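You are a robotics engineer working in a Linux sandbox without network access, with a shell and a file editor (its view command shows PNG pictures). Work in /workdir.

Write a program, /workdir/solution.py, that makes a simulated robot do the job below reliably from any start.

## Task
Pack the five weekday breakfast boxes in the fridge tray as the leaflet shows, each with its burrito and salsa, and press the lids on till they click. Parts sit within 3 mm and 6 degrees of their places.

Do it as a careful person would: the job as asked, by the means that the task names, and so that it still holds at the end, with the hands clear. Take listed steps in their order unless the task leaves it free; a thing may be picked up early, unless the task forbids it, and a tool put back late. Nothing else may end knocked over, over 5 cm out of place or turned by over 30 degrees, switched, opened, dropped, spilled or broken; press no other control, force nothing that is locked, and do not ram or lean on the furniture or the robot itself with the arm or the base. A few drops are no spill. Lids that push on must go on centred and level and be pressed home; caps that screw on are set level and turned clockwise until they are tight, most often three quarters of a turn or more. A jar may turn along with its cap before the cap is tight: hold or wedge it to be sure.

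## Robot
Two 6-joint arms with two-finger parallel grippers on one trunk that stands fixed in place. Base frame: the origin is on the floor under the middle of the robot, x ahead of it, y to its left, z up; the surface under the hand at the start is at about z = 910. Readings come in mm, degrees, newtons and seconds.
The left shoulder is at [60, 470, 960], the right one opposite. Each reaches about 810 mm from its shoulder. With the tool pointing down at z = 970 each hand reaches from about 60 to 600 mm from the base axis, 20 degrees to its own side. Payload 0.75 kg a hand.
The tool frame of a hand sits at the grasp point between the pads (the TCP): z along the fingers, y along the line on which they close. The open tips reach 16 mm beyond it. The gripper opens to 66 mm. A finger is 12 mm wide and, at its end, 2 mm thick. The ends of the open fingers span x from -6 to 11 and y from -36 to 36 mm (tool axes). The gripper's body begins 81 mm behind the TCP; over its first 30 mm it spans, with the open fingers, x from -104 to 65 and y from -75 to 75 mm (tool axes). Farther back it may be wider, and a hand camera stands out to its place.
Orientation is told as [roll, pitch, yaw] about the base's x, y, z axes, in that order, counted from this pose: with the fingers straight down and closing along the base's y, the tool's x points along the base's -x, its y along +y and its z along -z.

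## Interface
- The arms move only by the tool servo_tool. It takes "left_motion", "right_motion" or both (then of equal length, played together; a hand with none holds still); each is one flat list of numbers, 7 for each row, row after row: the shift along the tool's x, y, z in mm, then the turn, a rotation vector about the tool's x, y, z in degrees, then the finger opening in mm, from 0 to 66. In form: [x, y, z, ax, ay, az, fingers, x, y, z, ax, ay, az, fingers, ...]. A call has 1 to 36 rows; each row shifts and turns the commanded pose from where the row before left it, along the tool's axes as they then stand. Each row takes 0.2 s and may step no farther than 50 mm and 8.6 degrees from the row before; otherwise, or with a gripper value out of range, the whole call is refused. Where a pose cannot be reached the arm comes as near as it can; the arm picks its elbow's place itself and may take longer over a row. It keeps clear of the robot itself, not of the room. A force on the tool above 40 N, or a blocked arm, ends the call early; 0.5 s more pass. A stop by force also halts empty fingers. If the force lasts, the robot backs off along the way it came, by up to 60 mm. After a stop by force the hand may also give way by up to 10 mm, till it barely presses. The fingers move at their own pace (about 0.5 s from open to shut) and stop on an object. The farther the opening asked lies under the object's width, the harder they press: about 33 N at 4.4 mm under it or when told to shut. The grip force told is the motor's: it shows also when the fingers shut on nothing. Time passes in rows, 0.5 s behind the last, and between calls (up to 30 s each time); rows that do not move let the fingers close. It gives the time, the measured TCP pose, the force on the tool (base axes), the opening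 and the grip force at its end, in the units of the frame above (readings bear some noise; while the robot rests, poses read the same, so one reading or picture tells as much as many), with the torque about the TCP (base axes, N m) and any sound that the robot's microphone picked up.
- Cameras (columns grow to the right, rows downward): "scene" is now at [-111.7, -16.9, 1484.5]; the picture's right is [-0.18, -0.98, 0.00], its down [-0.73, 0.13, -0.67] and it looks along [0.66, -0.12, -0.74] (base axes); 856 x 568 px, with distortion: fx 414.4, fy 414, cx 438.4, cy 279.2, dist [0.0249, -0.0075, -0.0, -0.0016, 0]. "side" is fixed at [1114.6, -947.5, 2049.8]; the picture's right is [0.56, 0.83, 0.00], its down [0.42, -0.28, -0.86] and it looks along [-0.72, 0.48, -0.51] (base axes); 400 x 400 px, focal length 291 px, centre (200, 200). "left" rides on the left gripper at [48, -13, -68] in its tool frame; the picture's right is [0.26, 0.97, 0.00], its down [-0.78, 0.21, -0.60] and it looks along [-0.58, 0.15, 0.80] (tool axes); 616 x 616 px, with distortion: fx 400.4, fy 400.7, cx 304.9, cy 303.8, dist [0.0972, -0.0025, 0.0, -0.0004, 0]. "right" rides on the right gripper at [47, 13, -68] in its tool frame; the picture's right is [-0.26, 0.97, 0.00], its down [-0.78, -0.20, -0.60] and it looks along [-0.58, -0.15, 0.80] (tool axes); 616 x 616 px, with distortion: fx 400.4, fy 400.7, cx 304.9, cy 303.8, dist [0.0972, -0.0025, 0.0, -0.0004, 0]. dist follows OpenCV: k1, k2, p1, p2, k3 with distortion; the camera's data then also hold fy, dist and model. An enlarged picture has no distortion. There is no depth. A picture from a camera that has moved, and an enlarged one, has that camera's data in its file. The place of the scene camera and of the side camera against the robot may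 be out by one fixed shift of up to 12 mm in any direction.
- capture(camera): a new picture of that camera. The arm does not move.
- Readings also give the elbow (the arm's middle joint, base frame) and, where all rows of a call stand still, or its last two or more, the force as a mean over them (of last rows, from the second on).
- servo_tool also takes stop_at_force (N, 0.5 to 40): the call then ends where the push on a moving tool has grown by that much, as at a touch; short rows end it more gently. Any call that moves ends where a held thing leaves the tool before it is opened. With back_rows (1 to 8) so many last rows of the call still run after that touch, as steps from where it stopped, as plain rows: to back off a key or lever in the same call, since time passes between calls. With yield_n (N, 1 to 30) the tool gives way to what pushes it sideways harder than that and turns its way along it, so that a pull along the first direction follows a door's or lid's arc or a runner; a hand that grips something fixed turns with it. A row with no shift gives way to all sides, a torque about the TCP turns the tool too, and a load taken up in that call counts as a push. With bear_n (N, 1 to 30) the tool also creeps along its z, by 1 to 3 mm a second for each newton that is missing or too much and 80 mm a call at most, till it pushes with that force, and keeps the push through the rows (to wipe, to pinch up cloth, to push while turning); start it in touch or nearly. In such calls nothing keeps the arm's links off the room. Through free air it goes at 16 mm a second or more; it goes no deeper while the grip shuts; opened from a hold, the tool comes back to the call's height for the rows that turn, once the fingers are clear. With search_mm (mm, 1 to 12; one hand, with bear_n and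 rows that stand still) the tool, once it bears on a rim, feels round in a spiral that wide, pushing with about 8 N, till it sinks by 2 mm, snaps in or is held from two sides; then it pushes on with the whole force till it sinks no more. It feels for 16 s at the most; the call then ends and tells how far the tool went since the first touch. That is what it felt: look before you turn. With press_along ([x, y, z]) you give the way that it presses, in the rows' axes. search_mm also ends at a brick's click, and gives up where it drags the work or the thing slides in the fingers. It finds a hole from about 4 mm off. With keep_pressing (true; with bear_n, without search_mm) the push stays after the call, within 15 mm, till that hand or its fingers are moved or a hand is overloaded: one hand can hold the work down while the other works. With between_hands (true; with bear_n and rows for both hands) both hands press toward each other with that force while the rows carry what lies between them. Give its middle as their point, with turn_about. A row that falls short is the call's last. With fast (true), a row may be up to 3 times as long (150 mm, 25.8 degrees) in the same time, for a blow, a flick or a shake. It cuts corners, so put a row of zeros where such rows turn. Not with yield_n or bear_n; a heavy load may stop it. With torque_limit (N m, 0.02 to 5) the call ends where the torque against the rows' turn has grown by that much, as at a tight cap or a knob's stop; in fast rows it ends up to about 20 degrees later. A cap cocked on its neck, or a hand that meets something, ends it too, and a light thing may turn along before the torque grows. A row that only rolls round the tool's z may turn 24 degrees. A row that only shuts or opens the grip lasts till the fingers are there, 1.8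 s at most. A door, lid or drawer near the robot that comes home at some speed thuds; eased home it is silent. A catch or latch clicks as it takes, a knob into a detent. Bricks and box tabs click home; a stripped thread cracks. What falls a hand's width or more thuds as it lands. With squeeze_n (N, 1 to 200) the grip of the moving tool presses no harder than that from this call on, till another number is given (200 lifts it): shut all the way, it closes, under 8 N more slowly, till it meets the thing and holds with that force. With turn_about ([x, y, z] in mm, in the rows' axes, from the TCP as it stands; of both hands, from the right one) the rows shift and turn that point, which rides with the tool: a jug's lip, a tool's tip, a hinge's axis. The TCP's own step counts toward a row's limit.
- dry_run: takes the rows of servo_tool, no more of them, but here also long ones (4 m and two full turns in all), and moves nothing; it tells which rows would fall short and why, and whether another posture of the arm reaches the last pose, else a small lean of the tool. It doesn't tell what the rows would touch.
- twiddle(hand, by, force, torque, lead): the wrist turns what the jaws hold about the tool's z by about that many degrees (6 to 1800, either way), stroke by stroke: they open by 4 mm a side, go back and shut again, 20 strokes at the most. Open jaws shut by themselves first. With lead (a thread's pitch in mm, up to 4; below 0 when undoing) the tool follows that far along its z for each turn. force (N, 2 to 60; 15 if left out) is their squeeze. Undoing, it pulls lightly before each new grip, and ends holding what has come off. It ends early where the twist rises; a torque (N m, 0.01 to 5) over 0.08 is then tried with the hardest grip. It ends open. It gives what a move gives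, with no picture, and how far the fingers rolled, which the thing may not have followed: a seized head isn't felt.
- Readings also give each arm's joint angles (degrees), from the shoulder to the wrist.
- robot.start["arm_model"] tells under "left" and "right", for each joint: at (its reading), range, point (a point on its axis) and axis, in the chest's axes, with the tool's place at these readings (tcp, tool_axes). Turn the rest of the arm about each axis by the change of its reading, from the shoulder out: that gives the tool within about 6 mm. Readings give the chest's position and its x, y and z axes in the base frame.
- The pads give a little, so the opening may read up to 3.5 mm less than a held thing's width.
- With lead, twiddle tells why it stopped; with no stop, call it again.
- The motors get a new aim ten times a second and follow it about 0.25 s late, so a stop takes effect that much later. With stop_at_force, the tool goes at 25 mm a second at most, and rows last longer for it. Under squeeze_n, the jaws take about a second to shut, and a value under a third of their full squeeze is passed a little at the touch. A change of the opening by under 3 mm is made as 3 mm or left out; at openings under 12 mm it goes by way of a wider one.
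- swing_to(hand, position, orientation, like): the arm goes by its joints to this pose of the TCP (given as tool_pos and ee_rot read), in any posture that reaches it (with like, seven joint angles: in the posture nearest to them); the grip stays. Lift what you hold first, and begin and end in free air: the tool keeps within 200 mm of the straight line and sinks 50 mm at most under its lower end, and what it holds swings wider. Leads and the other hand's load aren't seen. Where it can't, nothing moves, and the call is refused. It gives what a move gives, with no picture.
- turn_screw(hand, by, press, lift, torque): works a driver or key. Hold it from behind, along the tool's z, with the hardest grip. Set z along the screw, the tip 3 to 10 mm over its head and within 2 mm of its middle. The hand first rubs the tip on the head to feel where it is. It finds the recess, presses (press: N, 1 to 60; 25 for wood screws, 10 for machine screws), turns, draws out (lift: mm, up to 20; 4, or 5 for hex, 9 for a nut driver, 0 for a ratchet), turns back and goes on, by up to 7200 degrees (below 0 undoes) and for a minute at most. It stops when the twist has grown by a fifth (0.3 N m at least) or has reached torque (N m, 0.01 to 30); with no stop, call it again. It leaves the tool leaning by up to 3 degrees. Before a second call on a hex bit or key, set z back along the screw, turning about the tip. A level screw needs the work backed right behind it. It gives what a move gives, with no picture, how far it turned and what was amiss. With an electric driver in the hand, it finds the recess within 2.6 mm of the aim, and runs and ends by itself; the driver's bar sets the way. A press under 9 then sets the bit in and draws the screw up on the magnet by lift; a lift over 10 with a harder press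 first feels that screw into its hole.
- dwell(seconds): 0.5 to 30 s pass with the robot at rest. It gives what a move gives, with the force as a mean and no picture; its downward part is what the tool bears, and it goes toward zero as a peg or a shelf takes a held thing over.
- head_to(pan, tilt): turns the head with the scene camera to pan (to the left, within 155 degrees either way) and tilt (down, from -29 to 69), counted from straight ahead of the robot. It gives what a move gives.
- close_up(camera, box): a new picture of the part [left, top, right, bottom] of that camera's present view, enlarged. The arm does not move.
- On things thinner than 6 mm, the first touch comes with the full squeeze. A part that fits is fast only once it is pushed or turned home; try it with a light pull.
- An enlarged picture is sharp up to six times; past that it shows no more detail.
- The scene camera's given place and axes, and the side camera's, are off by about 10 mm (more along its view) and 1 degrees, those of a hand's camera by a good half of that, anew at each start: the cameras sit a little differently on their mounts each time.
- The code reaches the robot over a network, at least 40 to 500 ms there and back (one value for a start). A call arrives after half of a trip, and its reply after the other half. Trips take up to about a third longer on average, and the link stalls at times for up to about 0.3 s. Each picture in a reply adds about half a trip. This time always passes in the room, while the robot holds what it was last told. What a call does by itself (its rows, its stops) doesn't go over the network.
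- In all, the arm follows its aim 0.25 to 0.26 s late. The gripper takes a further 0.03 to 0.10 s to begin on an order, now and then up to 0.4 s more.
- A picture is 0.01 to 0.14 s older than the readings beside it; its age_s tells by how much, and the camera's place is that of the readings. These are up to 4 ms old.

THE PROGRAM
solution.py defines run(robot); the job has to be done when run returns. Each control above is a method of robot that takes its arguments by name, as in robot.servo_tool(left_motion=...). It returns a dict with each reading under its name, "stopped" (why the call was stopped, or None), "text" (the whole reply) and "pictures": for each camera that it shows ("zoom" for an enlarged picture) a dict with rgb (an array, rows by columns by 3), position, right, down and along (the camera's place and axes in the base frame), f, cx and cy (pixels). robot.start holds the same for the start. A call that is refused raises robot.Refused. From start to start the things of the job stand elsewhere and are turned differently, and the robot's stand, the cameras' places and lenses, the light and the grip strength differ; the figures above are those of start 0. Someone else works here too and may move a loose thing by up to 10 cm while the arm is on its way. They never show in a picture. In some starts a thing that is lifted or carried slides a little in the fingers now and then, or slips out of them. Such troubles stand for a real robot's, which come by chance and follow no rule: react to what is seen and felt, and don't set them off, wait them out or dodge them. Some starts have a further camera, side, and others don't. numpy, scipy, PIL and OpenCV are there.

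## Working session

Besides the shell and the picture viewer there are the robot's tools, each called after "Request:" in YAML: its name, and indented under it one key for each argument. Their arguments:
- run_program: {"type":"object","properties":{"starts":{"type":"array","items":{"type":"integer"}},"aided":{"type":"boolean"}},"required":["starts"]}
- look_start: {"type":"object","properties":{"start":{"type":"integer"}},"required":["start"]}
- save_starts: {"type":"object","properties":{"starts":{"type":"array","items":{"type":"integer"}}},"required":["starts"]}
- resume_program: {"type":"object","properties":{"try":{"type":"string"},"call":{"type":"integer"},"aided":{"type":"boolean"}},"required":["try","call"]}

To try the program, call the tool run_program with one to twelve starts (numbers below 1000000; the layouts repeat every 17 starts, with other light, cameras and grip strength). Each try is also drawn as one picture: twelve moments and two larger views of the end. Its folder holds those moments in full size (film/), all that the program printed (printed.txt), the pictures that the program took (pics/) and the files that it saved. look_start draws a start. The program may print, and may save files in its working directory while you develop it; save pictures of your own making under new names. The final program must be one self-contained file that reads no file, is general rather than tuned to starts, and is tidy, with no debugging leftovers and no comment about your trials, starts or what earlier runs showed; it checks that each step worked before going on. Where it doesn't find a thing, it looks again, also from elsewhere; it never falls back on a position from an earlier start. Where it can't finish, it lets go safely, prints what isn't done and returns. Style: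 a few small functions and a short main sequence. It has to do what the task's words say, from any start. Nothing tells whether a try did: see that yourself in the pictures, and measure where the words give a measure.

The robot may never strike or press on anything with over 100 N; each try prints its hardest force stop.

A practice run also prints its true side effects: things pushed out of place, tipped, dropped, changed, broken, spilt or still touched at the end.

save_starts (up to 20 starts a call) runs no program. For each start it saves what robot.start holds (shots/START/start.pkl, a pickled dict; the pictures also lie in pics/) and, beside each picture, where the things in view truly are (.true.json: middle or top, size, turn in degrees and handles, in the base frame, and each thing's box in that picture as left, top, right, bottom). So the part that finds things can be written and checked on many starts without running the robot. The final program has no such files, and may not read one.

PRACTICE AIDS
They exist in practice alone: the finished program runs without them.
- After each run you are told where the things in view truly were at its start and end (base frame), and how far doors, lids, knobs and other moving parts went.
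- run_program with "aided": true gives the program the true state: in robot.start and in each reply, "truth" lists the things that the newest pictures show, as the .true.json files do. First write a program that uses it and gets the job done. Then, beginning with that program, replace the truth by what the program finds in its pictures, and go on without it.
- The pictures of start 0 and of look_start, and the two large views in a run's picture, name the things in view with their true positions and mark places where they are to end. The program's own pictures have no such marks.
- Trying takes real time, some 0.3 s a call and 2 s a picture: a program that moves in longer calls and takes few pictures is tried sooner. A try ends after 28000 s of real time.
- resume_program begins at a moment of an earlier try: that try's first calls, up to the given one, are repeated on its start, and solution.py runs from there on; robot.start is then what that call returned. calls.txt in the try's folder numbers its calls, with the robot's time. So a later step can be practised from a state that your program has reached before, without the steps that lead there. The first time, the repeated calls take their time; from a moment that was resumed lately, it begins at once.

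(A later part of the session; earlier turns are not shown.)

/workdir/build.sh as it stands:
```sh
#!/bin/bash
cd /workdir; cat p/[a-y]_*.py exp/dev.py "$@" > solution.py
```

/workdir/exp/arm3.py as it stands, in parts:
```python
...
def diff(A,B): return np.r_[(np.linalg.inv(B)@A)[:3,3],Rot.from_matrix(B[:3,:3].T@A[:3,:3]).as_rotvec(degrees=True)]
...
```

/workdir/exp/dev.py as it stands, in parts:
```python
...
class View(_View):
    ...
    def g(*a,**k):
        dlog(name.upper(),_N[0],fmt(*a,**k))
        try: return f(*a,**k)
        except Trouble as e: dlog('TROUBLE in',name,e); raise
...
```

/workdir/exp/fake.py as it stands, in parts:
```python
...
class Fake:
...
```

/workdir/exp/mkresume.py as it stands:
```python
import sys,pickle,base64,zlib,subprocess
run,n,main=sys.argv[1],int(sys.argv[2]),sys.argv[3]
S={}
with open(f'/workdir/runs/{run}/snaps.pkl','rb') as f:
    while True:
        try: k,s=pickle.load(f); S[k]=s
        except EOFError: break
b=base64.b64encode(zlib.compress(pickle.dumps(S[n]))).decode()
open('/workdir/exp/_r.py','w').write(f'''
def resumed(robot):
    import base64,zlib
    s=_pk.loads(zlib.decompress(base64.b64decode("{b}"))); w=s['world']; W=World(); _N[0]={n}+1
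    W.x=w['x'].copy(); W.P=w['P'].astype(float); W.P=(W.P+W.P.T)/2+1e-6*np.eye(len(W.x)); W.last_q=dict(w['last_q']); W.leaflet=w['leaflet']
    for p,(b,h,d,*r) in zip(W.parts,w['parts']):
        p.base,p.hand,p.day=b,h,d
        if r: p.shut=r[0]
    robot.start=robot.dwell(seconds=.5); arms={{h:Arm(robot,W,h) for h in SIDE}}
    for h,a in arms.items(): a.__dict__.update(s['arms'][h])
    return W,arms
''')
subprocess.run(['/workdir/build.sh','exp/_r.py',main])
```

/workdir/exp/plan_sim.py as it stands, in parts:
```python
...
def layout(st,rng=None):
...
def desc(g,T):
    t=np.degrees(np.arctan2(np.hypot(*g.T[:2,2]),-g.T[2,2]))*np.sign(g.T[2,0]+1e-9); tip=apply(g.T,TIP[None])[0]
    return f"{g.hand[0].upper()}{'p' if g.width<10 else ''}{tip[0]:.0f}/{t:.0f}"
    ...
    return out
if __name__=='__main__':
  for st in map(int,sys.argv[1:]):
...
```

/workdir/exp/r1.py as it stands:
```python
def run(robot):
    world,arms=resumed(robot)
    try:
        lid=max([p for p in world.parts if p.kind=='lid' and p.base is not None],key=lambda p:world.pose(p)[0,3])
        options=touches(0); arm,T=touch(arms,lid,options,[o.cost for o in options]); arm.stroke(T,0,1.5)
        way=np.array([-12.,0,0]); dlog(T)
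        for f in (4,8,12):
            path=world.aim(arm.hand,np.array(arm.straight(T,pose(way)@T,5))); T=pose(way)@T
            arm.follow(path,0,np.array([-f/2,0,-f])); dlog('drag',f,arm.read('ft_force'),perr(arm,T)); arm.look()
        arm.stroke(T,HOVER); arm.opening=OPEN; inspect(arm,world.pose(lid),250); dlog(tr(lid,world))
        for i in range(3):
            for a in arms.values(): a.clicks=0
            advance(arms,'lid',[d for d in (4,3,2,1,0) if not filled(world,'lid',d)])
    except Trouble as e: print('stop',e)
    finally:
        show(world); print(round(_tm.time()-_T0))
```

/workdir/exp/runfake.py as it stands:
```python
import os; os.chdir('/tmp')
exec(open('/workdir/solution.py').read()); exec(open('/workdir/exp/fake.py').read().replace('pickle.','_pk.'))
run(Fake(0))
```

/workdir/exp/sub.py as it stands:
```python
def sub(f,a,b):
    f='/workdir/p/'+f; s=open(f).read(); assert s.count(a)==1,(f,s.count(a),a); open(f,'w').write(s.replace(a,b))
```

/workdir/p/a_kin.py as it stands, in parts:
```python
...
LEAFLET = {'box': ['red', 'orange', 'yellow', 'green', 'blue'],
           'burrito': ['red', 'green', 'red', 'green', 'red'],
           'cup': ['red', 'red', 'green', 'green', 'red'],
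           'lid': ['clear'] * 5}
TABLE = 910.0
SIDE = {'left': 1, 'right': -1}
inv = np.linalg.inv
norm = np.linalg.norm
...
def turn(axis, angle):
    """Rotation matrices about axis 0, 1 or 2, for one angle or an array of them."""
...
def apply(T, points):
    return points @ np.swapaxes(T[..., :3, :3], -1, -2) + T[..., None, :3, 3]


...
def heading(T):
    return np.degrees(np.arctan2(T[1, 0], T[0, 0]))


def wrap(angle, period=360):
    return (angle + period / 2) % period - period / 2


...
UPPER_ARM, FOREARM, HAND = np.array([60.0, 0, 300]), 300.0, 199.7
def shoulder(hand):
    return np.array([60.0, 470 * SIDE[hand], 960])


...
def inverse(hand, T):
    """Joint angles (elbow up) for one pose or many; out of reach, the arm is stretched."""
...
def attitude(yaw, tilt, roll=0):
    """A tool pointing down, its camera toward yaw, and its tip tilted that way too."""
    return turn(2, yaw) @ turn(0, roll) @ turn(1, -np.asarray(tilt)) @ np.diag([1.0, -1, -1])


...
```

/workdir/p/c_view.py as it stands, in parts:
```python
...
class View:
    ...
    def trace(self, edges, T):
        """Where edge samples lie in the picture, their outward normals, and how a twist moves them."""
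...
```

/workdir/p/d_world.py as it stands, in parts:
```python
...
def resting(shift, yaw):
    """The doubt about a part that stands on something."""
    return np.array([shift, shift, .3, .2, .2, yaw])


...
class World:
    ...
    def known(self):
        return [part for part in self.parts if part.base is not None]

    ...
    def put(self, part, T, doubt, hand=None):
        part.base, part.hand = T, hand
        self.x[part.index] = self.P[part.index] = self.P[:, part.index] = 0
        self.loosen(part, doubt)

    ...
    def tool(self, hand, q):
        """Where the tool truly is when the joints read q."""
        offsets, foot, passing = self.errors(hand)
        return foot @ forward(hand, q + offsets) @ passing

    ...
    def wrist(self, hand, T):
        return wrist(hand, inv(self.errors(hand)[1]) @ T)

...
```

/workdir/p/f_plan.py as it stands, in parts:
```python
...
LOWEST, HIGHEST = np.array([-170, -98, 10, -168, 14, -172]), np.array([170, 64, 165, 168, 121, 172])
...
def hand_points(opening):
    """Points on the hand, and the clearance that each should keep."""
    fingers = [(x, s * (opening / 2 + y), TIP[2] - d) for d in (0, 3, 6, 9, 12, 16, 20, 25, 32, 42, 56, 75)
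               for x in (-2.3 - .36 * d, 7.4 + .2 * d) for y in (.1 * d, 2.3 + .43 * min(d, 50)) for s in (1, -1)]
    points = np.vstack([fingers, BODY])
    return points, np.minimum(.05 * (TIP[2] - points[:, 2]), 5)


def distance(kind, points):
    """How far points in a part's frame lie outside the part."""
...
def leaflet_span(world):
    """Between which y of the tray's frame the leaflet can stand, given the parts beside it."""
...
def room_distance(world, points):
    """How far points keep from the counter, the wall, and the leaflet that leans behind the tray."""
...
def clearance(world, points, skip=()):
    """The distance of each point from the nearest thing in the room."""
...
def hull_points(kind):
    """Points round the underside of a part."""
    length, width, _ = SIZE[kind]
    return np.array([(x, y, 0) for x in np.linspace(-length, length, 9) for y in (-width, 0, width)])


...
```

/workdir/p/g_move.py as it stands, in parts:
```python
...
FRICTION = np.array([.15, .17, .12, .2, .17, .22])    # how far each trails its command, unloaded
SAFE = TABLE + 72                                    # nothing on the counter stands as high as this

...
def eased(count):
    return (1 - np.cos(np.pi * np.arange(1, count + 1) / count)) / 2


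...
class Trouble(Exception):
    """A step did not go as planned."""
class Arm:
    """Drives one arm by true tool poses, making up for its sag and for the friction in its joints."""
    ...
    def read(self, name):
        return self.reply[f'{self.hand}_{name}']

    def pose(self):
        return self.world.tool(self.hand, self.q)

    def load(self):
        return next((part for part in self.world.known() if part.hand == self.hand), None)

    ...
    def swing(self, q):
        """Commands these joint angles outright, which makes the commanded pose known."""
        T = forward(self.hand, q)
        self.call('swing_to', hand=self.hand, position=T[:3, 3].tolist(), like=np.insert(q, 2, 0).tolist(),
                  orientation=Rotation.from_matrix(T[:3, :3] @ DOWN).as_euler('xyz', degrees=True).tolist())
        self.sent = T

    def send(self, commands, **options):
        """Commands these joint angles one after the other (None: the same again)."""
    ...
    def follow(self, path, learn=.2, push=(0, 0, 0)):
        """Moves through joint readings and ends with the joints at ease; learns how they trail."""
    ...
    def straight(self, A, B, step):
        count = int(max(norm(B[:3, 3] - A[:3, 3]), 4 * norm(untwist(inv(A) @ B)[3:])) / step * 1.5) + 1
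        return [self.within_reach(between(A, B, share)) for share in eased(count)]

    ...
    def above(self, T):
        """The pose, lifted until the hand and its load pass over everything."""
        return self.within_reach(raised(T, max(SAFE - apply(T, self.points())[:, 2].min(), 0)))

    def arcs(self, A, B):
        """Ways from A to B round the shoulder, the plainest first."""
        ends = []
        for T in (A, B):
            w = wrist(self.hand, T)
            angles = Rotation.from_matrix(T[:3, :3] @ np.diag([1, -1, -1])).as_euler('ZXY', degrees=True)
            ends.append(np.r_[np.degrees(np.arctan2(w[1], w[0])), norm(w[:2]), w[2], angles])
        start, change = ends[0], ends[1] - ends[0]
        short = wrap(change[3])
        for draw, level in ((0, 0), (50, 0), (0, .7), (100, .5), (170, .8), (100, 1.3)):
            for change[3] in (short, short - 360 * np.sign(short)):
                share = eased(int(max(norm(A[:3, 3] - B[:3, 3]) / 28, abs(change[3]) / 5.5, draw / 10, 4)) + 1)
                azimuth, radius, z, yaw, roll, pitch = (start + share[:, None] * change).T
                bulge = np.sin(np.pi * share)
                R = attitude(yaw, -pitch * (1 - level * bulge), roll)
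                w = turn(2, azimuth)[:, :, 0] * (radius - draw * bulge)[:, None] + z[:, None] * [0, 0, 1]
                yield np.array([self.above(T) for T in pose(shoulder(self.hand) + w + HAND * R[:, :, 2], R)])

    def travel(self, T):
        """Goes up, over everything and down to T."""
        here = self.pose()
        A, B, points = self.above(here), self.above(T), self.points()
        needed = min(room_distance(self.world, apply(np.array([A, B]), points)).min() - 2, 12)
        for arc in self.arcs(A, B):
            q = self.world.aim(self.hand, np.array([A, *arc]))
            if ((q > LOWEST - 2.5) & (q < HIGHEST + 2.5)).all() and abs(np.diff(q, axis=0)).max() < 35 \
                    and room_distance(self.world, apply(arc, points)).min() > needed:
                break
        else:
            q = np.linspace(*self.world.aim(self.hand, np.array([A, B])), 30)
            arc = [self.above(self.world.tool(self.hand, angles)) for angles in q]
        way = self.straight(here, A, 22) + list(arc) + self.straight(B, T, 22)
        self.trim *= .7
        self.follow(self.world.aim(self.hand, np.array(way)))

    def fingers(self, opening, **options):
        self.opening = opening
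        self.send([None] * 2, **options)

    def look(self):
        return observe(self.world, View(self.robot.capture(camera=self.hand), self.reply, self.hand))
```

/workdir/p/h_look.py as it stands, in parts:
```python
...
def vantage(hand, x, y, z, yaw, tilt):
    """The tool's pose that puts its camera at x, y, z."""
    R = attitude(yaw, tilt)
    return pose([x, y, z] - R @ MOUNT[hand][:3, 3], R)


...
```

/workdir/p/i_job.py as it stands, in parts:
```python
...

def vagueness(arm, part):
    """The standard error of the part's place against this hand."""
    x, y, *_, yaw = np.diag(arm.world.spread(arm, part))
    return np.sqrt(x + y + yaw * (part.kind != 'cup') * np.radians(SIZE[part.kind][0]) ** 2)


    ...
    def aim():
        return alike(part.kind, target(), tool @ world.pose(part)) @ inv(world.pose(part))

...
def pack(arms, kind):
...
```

View /workdir/runs/019_start4/film.png

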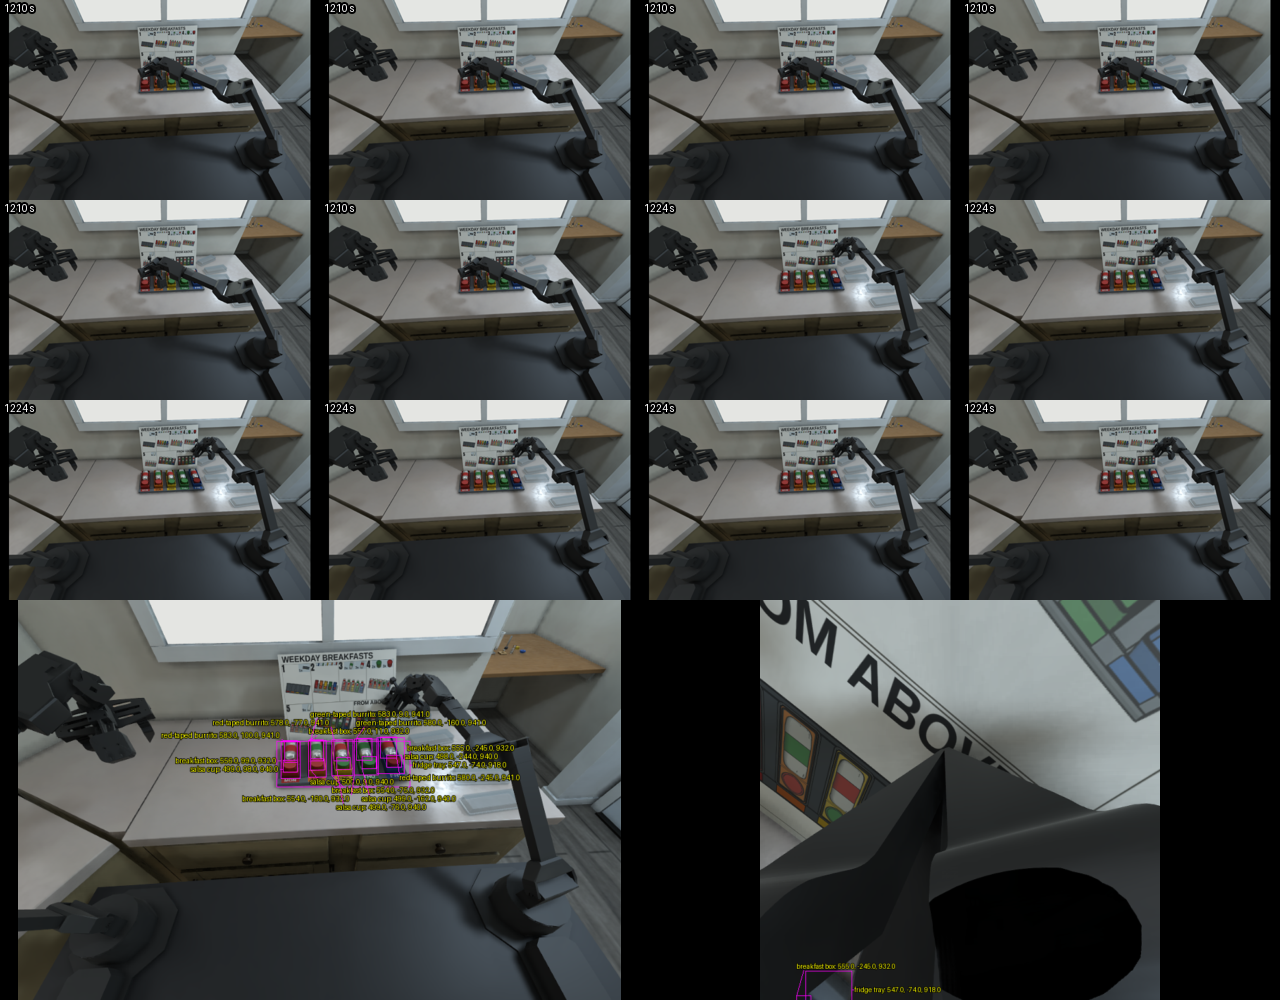

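```bash
cd /workdir; python3 - <<'E'
exec(open('exp/sub.py').read())
s=open('p/g_move.py').read()
a=s.index("    def arcs(self"); b=s.index("    def fingers(")
s=s[:a]+'''    def arcs(self, A, B):
        """Ways from A to B round the shoulder that keep a load nearly level, the plainest first."""
        ends = []
        for T in (A, B):
            w = wrist(self.hand, T)
            angles = Rotation.from_matrix(T[:3, :3] @ np.diag([1, -1, -1])).as_euler('ZXY', degrees=True)
            ends.append(np.r_[np.degrees(np.arctan2(w[1], w[0])), norm(w[:2]), w[2], angles])
        start, change = ends[0], ends[1] - ends[0]
        short = wrap(change[3])
        for draw, change[3] in product((0, 50, 110), (short, short - 360 * np.sign(short))):
            share = eased(int(max(norm(A[:3, 3] - B[:3, 3]) / 28, abs(change[3]) / 5.5, draw / 10, 4)) + 1)
            azimuth, radius, z, yaw, roll, pitch = (start + share[:, None] * change).T
            R = attitude(yaw, -pitch, roll)
            w = turn(2, azimuth)[:, :, 0] * (radius - draw * np.sin(np.pi * share))[:, None] + z[:, None] * [0, 0, 1]
            yield pose(shoulder(self.hand) + w + HAND * R[:, :, 2], R)

    def detours(self, A, B):
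        """Ways from A to B joint by joint, with the arm drawn in more and more."""
        ends = self.world.aim(self.hand, np.array([A, B]))
        for share in (0, .25, .5, .75, 1):
            stops = [ends[0], *(ends + share * (TUCKED - ends) * [0, 1, 1, 1, 1, 0]), ends[1]]
            yield [self.world.tool(self.hand, a + part * (b - a)) for a, b in zip(stops, stops[1:])
                   for part in eased(int(abs((b - a) / [2.5, 3, 4, 5, 5, 6]).max()) + 1)]

    def travel(self, T):
        """Goes up, over everything and down to T."""
        here = self.pose()
        A, B, points = self.above(here), self.above(T), self.points()
        needed = min(room_distance(self.world, apply(np.array([A, B]), points)).min() - 2, 12)
        for route in (*self.arcs(A, B), *self.detours(A, B)):
            route = np.array([A] + [self.above(stop) for stop in route])
            q = self.world.aim(self.hand, route)
            if ((q > LOWEST - 2.5) & (q < HIGHEST + 2.5)).all() and abs(np.diff(q, axis=0)).max() < 35 \\
                    and room_distance(self.world, apply(route, points)).min() > needed:
                self.trim *= .7
                way = [*self.straight(here, A, 22), *route[1:], *self.straight(B, T, 22)]
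                return self.follow(self.world.aim(self.hand, np.array(way)))
        raise Trouble(f'the {self.hand} arm has no clear way')

'''+s[b:]
s=s.replace("SAFE = TABLE + 72 ","TUCKED = np.array([0, 0, 92, 0, 70, 0])\nSAFE = TABLE + 72 ")
open('p/g_move.py','w').write(s)
E
cat > exp/job_sim.py <<'E'
# whole job on a kinematic stand-in: checks planning and paths
src=open('/workdir/exp/plan_sim.py').read().split("if __name__")[0]; exec(src); exec(open('/workdir/exp/fake.py').read())
GIVE=GIVE*0; FRICTION=FRICTION*0
Arm.command=lambda s,q,sense=0,push=0:q
def sim(st,seed=0):
    rng=np.random.default_rng(seed+st); W=layout(st); R=Fake(st); out=[]; worst=[99,99]
    boxes=[p for p in W.known() if p.kind=='box']; src=layout((st+5+seed)%17 if (st+5+seed)%17!=11 else 0); ty=W.tray.base[1,3]
    for lid,b in zip([p for p in W.parts if p.kind=='lid'],[p for p in src.known() if p.kind=='box']):
        for k in range(100):
            T=pose([b.base[0,3],min(ty-240,-340)-rng.uniform(0,200),910],turn(2,-heading(b.base)))
            if all(distance(o.kind,apply(inv(W.pose(o)),apply(T,hull_points('lid')))).min()>8 for o in W.known()): break
        W.put(lid,T,resting(1,1))
    W.leaflet=leaflet_span(W); arms={h:Arm(R,W,h) for h in SIDE}; truth={}
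    def look(s):
        for p,T in truth.items():
            if p.base is None: W.put(p,T,resting(1,1))
        return {p:1 for p in W.known()}
    Arm.look=look; g=globals(); g['vagueness']=lambda a,p:0; g['holds']=lambda a,gr:True
    def fingers(s,o,**k):
        s.opening=o if o else s.want; s.send([None]*2)
    Arm.fingers=fingers
    def mypick(arm,part,grasp,T): arm.want=grasp.width; out.append(f'{part.kind[:3]}:{desc(grasp,0)}'); _pick(arm,part,grasp,T)
    def mydrag(arms,lid):
        T=W.pose(lid); w=np.array([450,-450,910])-T[:3,3]; truth[lid]=pose(w*min(1,120/norm(w)))@T; out.append('DRAG(%.0f,%.0f,%.0f)'%(*T[:2,3],heading(T))); _drag(arms,lid)
    def travel(s,T):
        n=len(R.trace); _travel(s,T); tr=np.array([t for h,t in R.trace[n:]]); pts=s.points() if s.load() else hand_points(s.opening)[0]
        c=clearance(W,apply(tr,pts)).min(1)[min(4,len(tr)-1):].min(); worst[0]=min(worst[0],c)
        if c<3: out.append('CLOSE%.0f'%c)
    def bear(s,f): s.clicks+=1
    g['pick']=mypick; g['drag']=mydrag; Arm.travel=travel; Arm.bear=bear; g['print']=lambda *a:out.append('['+' '.join(map(str,a))+']')
    for arm in arms.values(): arm.swing(inverse(arm.hand,vantage(arm.hand,380,SIDE[arm.hand]*440,1230,SIDE[arm.hand]*30,25)))
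    for kind in LEAFLET:
        if not pack(arms,kind): out.append('NOT DONE '+kind); break
    del g['print']; return out,R.t,worst
_pick,_drag,_travel=pick,drag,Arm.travel
for st in map(int,sys.argv[2:]):
    t=time.time(); out,T,worst=sim(st,int(sys.argv[1])); print(st,' '.join(out),'T=%.0f'%T,'clear %.0f'%worst[0],'cpu %.0f'%(time.time()-t),flush=True)
E
export OMP_NUM_THREADS=1; (python3 exp/job_sim.py 0 0 1 2 3 4 5 6 7 > /tmp/a.txt 2>&1 & python3 exp/job_sim.py 0 8 9 10 12 13 14 15 16 > /tmp/b.txt 2>&1; wait); cat /tmp/a.txt /tmp/b.txt | cut -c1-900 | sed 's/ cup:[RL]0\/[0-9]*//g; s/ bur:[RL]3\/[0-9]*//g'
```

```text
0 box:L-15/41 box:R-30/35 box:L30/35 box:R-30/35 box:Lp81/41 box:R-15/35 box:L-45/35 box:L0/35 lid:R-30/28 lid:R-30/28 lid:R-30/35 lid:R-45/46 DRAG(773,-348,136) lid:R-30/20 lid:L-30/28 T=990 clear 4 cpu 33
1 box:L-15/35 box:R-45/35 box:Lp-81/41 box:Lp-56/41 box:Lp-31/35 box:L0/28 CLOSE2 lid:R-30/28 lid:R-45/46 lid:R-60/46 lid:R-30/28 lid:L-30/28 DRAG(725,-530,-97) lid:R-30/28 lid:L-30/28 T=912 clear 2 cpu 30
2 box:L-15/35 box:R-45/41 box:L30/35 box:R-30/35 box:Lp81/35 box:Lp-81/51 box:L-60/35 box:L0/35 lid:R-30/28 lid:R45/35 lid:R-30/35 lid:R-30/46 lid:R-45/46 lid:L-30/35 T=929 clear 3 cpu 28
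3 box:L15/35 box:R-30/41 box:L15/35 box:R-30/35 box:Lp-81/41 box:L-45/35 box:L0/35 lid:R-30/28 lid:R-30/28 lid:R-30/35 lid:R-45/46 DRAG(790,-359,-119) lid:R-30/35 lid:L-30/28 T=873 clear 4 cpu 26
4 box:L30/41 box:R-15/35 box:L15/35 box:R-30/35 box:L60/51 CLOSE-2 box:R-15/35 box:L30/51 box:L0/35 lid:R-30/28 lid:R-30/28 lid:R-30/35 lid:R-45/46 lid:R-30/41 lid:L-30/28 T=944 clear -2 cpu 23
5 box:L15/28 box:R-45/41 box:L30/35 box:R-15/35 box:Lp81/41 box:Lp-81/41 box:L-30/35 box:L0/35 lid:R-30/28 lid:R-30/28 lid:R-30/35 lid:R-60/46 DRAG(714,-443,-98) lid:R-30/28 lid:L-30/28 T=939 clear 4 cpu 30
6 box:L15/41 box:R-30/35 box:L30/35 box:R-30/35 box:L45/46 box:R-15/35 box:Lp-81/41 box:L0/35 lid:R45/35 lid:R-30/28 lid:R-30/35 lid:R-30/46 DRAG(734,-475,-99) lid:R-30/28 lid:L-30/35 T=964 clear 4 cpu 28
7 box:L30/35 box:R-30/35 box:L30/35 box:R-30/35 box:L-60/35 box:Rp-31/35 box:L-60/35 box:L-15/35 CLOSE3 lid:R-30/28 lid:R-30/28 lid:R-30/28 lid:R-30/46 lid:R-30/28 lid:L-30/35 T=870 clear 3 cpu 27
8 box:L30/41 box:R-30/35 box:Lp-81/41 box:Lp81/41 box:L-60/35 box:Lp-81/28 box:L0/28 CLOSE3 lid:R-30/28 lid:R-30/35 lid:R-60/51 lid:R-30/41 lid:L-30/28 DRAG(795,-404,-103) lid:R-30/46 lid:L-30/28 T=1058 clear 3 cpu 39
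9 box:L0/35 box:R-45/46 box:L45/35 box:R-15/41 box:Lp81/35 box:Lp-81/51 box:L-60/35 box:L-15/35 lid:R-30/28 lid:R-30/28 lid:R-30/41 lid:R-30/46 lid:R-30/28 lid:L-30/35 T=980 clear 4 cpu 31
10 box:L-15/41 box:R-30/35 box:L15/35 box:R-30/35 box:Lp81/35 box:R-15/35 box:L-45/35 box:L0/35 lid:R-30/28 lid:R-30/28 lid:R-30/35 DRAG(675,-382,109) lid:R-30/46 DRAG(812,-506,77) DRAG(693,-487,77) lid:R-30/28 lid:L-30/28 T=1030 clear 4 cpu 27
12 box:L30/35 box:R-30/35 box:Lp-81/41 box:Lp81/41 box:L-30/35 box:L0/35 box:L0/28 lid:R-30/28 lid:R-30/35 lid:R-60/46 lid:R-30/35 lid:L-30/28 DRAG(734,-378,-99) lid:R-30/28 lid:L-30/28 T=1074 clear 3 cpu 38
13 box:L15/35 box:R-45/41 box:Lp-81/41 box:Lp81/41 box:L-15/35 box:Lp-81/20 box:L0/28 lid:R-45/35 lid:R-30/41 lid:R-60/51 lid:R-30/28 lid:L-30/28 DRAG(705,-511,-104) lid:R-30/28 lid:L-30/28 T=1064 clear 4 cpu 28
14 box:L-15/41 box:R-30/35 box:L15/35 box:R-30/35 box:Lp-81/46 box:L-45/35 box:L0/35 lid:R45/28 lid:R-30/28 lid:R-30/35 lid:R-30/46 CLOSE2 lid:R-30/28 lid:L-30/28 T=883 clear 2 cpu 26
15 box:L-15/35 box:R-45/41 box:L30/35 box:R-45/35 box:Lp81/41 box:Lp-81/55 box:Lp-81/51 box:L-60/35 box:L-15/35 lid:R-30/28 lid:R-30/28 lid:R-30/35 lid:R-45/46 DRAG(767,-409,-35) lid:R-30/28 lid:L-30/35 T=1003 clear 4 cpu 36
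16 box:L15/35 box:R-30/35 box:L30/41 box:R-15/35 box:L-45/35 box:Rp-31/41 box:L-45/35 box:L0/35 CLOSE3 lid:R60/41 lid:R-60/46 lid:R-30/35 lid:R-45/46 lid:R-30/28 lid:L-30/28 T=922 clear 3 cpu 26
```

```bash
cd /workdir; python3 exp/mkresume.py 017_start4 527 exp/r1.py
```

```text
(no output)
```

Request:
resume_program:
  try: "017_start4"
  call: 527
  aided: true

```text
start 4: the program ran to its end; ended at 1464 s after 109 calls; force stops 0; side effects: none; picture: runs/020_start4/film.png
truly, at the start (base frame, mm): fridge tray middle [546.0, -74.0, 918.0], turned -90.0 degrees; breakfast box middle [423.0, 277.0, 926.0], turned 176.0 degrees; red-taped burrito middle [352.0, 153.0, 931.0], turned -88.0 degrees; salsa cup middle [321.0, -211.0, 930.0], turned -90.0 degrees; breakfast box middle [641.0, 298.0, 926.0], turned 176.0 degrees; green-taped burrito middle [339.0, -153.0, 931.0], turned -90.0 degrees; salsa cup middle [402.0, -214.0, 930.0], turned -90.0 degrees; breakfast box middle [783.0, 203.0, 926.0], turned 82.0 degrees; red-taped burrito middle [349.0, -6.0, 931.0], turned -87.0 degrees; salsa cup middle [401.0, -279.0, 930.0], turned -157.0 degrees; breakfast box middle [329.0, 309.0, 926.0], turned 174.0 degrees; green-taped burrito middle [349.0, 64.0, 931.0], turned -98.0 degrees; salsa cup middle [323.0, -319.0, 930.0], turned -121.0 degrees; breakfast box middle [524.0, 285.0, 926.0], turned -5.0 degrees; red-taped burrito middle [372.0, -75.0, 931.0], turned -90.0 degrees; salsa cup middle [403.0, -354.0, 930.0], turned -78.0 degrees
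truly, at the end (base frame, mm): fridge tray middle [546.0, -74.0, 918.0], turned -90.0 degrees; breakfast box middle [556.0, 99.0, 932.0], turned -90.0 degrees; red-taped burrito middle [583.0, 100.0, 941.0], turned -90.0 degrees; salsa cup middle [500.0, 9.0, 940.0], turned -27.0 degrees; breakfast box middle [557.0, 11.0, 932.0], turned -90.0 degrees; green-taped burrito middle [579.0, -160.0, 941.0], turned 91.0 degrees; salsa cup middle [497.0, -245.0, 940.0], turned 139.0 degrees; breakfast box middle [553.0, -75.0, 932.0], turned -90.0 degrees; red-taped burrito middle [577.0, -77.0, 941.0], turned -88.0 degrees; salsa cup middle [499.0, -163.0, 940.0], turned -147.0 degrees; breakfast box middle [553.0, -160.0, 932.0], turned -90.0 degrees; green-taped burrito middle [583.0, 9.0, 941.0], turned -89.0 degrees; salsa cup middle [498.0, -76.0, 940.0], turned -31.0 degrees; breakfast box middle [554.0, -245.0, 932.0], turned -90.0 degrees; red-taped burrito middle [580.0, -246.0, 941.0], turned -89.0 degrees; salsa cup middle [499.0, 98.0, 940.0], turned 2.0 degrees
386
```

```bash
cd /workdir; cut -c1-170 runs/020_start4/log.txt | grep -v "^  [a-z]* [a-z]* [-0-9?]"
```

```text
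  look 532 r t=1233 clid:0.98/45
[[   0.7    0.3    0.7  771.5]
 [   0.2   -0.9    0.2 -412.3]
 [   0.7    0.    -0.7  951. ]
 [   0.     0.     0.     1. ]]
drag 4 [3.7, 0.4, 2.7] [-1.2  1.7  0.5  0.4 -0.1 -0.3]
  look 539 r t=1244 clid:1.00/32
drag 8 [-4.1, 0.1, 3.7] [-0.8  1.7  1.1  0.6  0.  -0.3]
  look 541 r t=1246 clid:1.00/45
drag 12 [7.6, 1.3, -0.5] [ -5.3   3.8 -23.5   1.5  -2.5  -0.3]
  look 543 r t=1249 
INSPECT 544 [ 784.2 -408.2]
  look 546 r t=1256 clid:1.00/43 clid:1.00/63
(789,-405,910,118)
ADVANCE 546 lid [4, 3, 2, 1, 0]
PICK 546 clear lid (545,-407,910,89) R-30/28
  look 548 r t=1262 clid:0.98/64
  look 554 r t=1273 clid:0.93/41 held [-0.1  1.   0.6 -0.1 -0.8 -0.1] op 54.6
PLACE 554 clear lid [ 552.2 -251.5  940.6] 0
  look 557 r t=1288 bbox:0.70/63 clid:0.97/40 held [ 0.9 -0.4 -0.7 -0.2  2.   0.3] op 54.6
  look 560 r t=1293 bbox:0.64/56 clid:0.61/41 held [ 2.6  0.7 -0.   0.4 -1.2  0.3] op 57.4
   result [ 0.7  0.  -0.  -0.1  0.  -0.1]
PRESS 568 (553,-251,941,-1)
   ~ 573 cup[498, -245, 940][0, -1, 0]
   ~ 574 cup[497, -245, 940][-1, 0, 0] box[554, -245, 932][-1, 0, 0] bur[580, -246, 941][0, -1, 0]
ADVANCE 575 lid [3, 2, 1, 0]
PICK 575 clear lid (649,-436,910,101) R45/41
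  look 577 r t=1334 clid:1.00/69
  look 582 r t=1344 clid:0.98/46 held [-0.2  0.7 -0.2  0.1 -0.7 -0.6] op 54.6
PLACE 582 clear lid [ 552.9 -166.1  940.1] -1
  look 584 r t=1349 clid:0.78/45 held [-0.9  0.3 -1.2  0.7  0.8  0.1] op 54.6
  look 588 r t=1356 clid:0.91/46 held [ 1.1 -0.2  1.3 -0.6 -1.  -0.1] op 57.0
   ~ 590 bur[580, -159, 941][0, 1, 0] box[554, -159, 932][0, 1, 0]
   ~ 591 cup[500, -162, 940][1, 0, 0]
   result [ 0.6  0.8 -0.  -0.1  0.2  0.9]
PRESS 594 (554,-165,940,-180)
   ~ 599 bur[580, -160, 941][0, -1, 0] cup[499, -162, 940][-1, 0, 0] box[554, -160, 932][0, -1, 0]
   ~ 600 tra[546, -74, 918][-1, 0, 0] bur[579, -160, 941][-1, 0, 0] cup[499, -163, 940][0, -1, 0] box[553, -160, 932][-1, 0, 0]
   ! 600 servo_tool None ['heard: snap']
ADVANCE 601 lid [2, 1, 0]
PICK 601 clear lid (436,-527,910,87) R-30/35
  look 603 r t=1394 clid:0.96/67
  look 609 r t=1406 clid:0.83/42 held [-0.1  0.2  0.1  0.2  0.2 -0.4] op 54.6
PLACE 609 clear lid [553.  -81.8 940.5] -1
  look 611 r t=1413 ybox:0.63/78 clid:0.71/45 held [ 0.7 -0.   0.3 -0.5  1.9 -0.4] op 54.6
  look 618 r t=1424 ybox:0.65/71 clid:0.89/44 held [ 0.1 -0.   0.1 -0.4  0.6 -0.1] op 57.0
   ~ 625 box[553, -75, 932][-1, 0, 0] bur[577, -77, 941][-1, 0, 0] cup[498, -76, 940][-1, 0, 0]
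   ~ 627 box[553, -76, 932][0, -1, 0]
   ~ 628 box[553, -75, 932][0, 1, 0]
   result [-2.6 -1.1  0.  -0.3  0.  -0.4]
PRESS 630 (550,-83,940,179)
```

```bash
cd /workdir && ls && wc -l p/*.py exp/*.py
```

```text
build.sh
exp
p
pics
runs
shots
solution.py
src
start0
v
   126 p/a_kin.py
    85 p/b_model.py
   143 p/c_view.py
   153 p/d_world.py
   172 p/e_find.py
   209 p/f_plan.py
   230 p/g_move.py
    63 p/h_look.py
   240 p/i_job.py
    11 exp/_r.py
    28 exp/arm.py
     8 exp/arm2.py
    28 exp/arm3.py
   114 exp/ba.py
   129 exp/ba2.py
    58 exp/base.py
    93 exp/dev.py
    35 exp/e1.py
    43 exp/e2.py
    14 exp/e3.py
    11 exp/e4.py
    11 exp/e5.py
    13 exp/e6.py
    11 exp/e7.py
    12 exp/e8.py
    19 exp/fake.py
    65 exp/fing.py
    37 exp/job_sim.py
    21 exp/mkresume.py
    44 exp/plan_sim.py
    16 exp/r1.py
     3 exp/runfake.py
    16 exp/stiff.py
     2 exp/sub.py
    15 exp/t2.py
    13 exp/t3.py
     8 exp/t4.py
    25 exp/t5.py
     2 exp/t6.py
    16 exp/t7.py
     9 exp/t8.py
     9 exp/t9.py
    69 exp/tray.py
  2429 total
```

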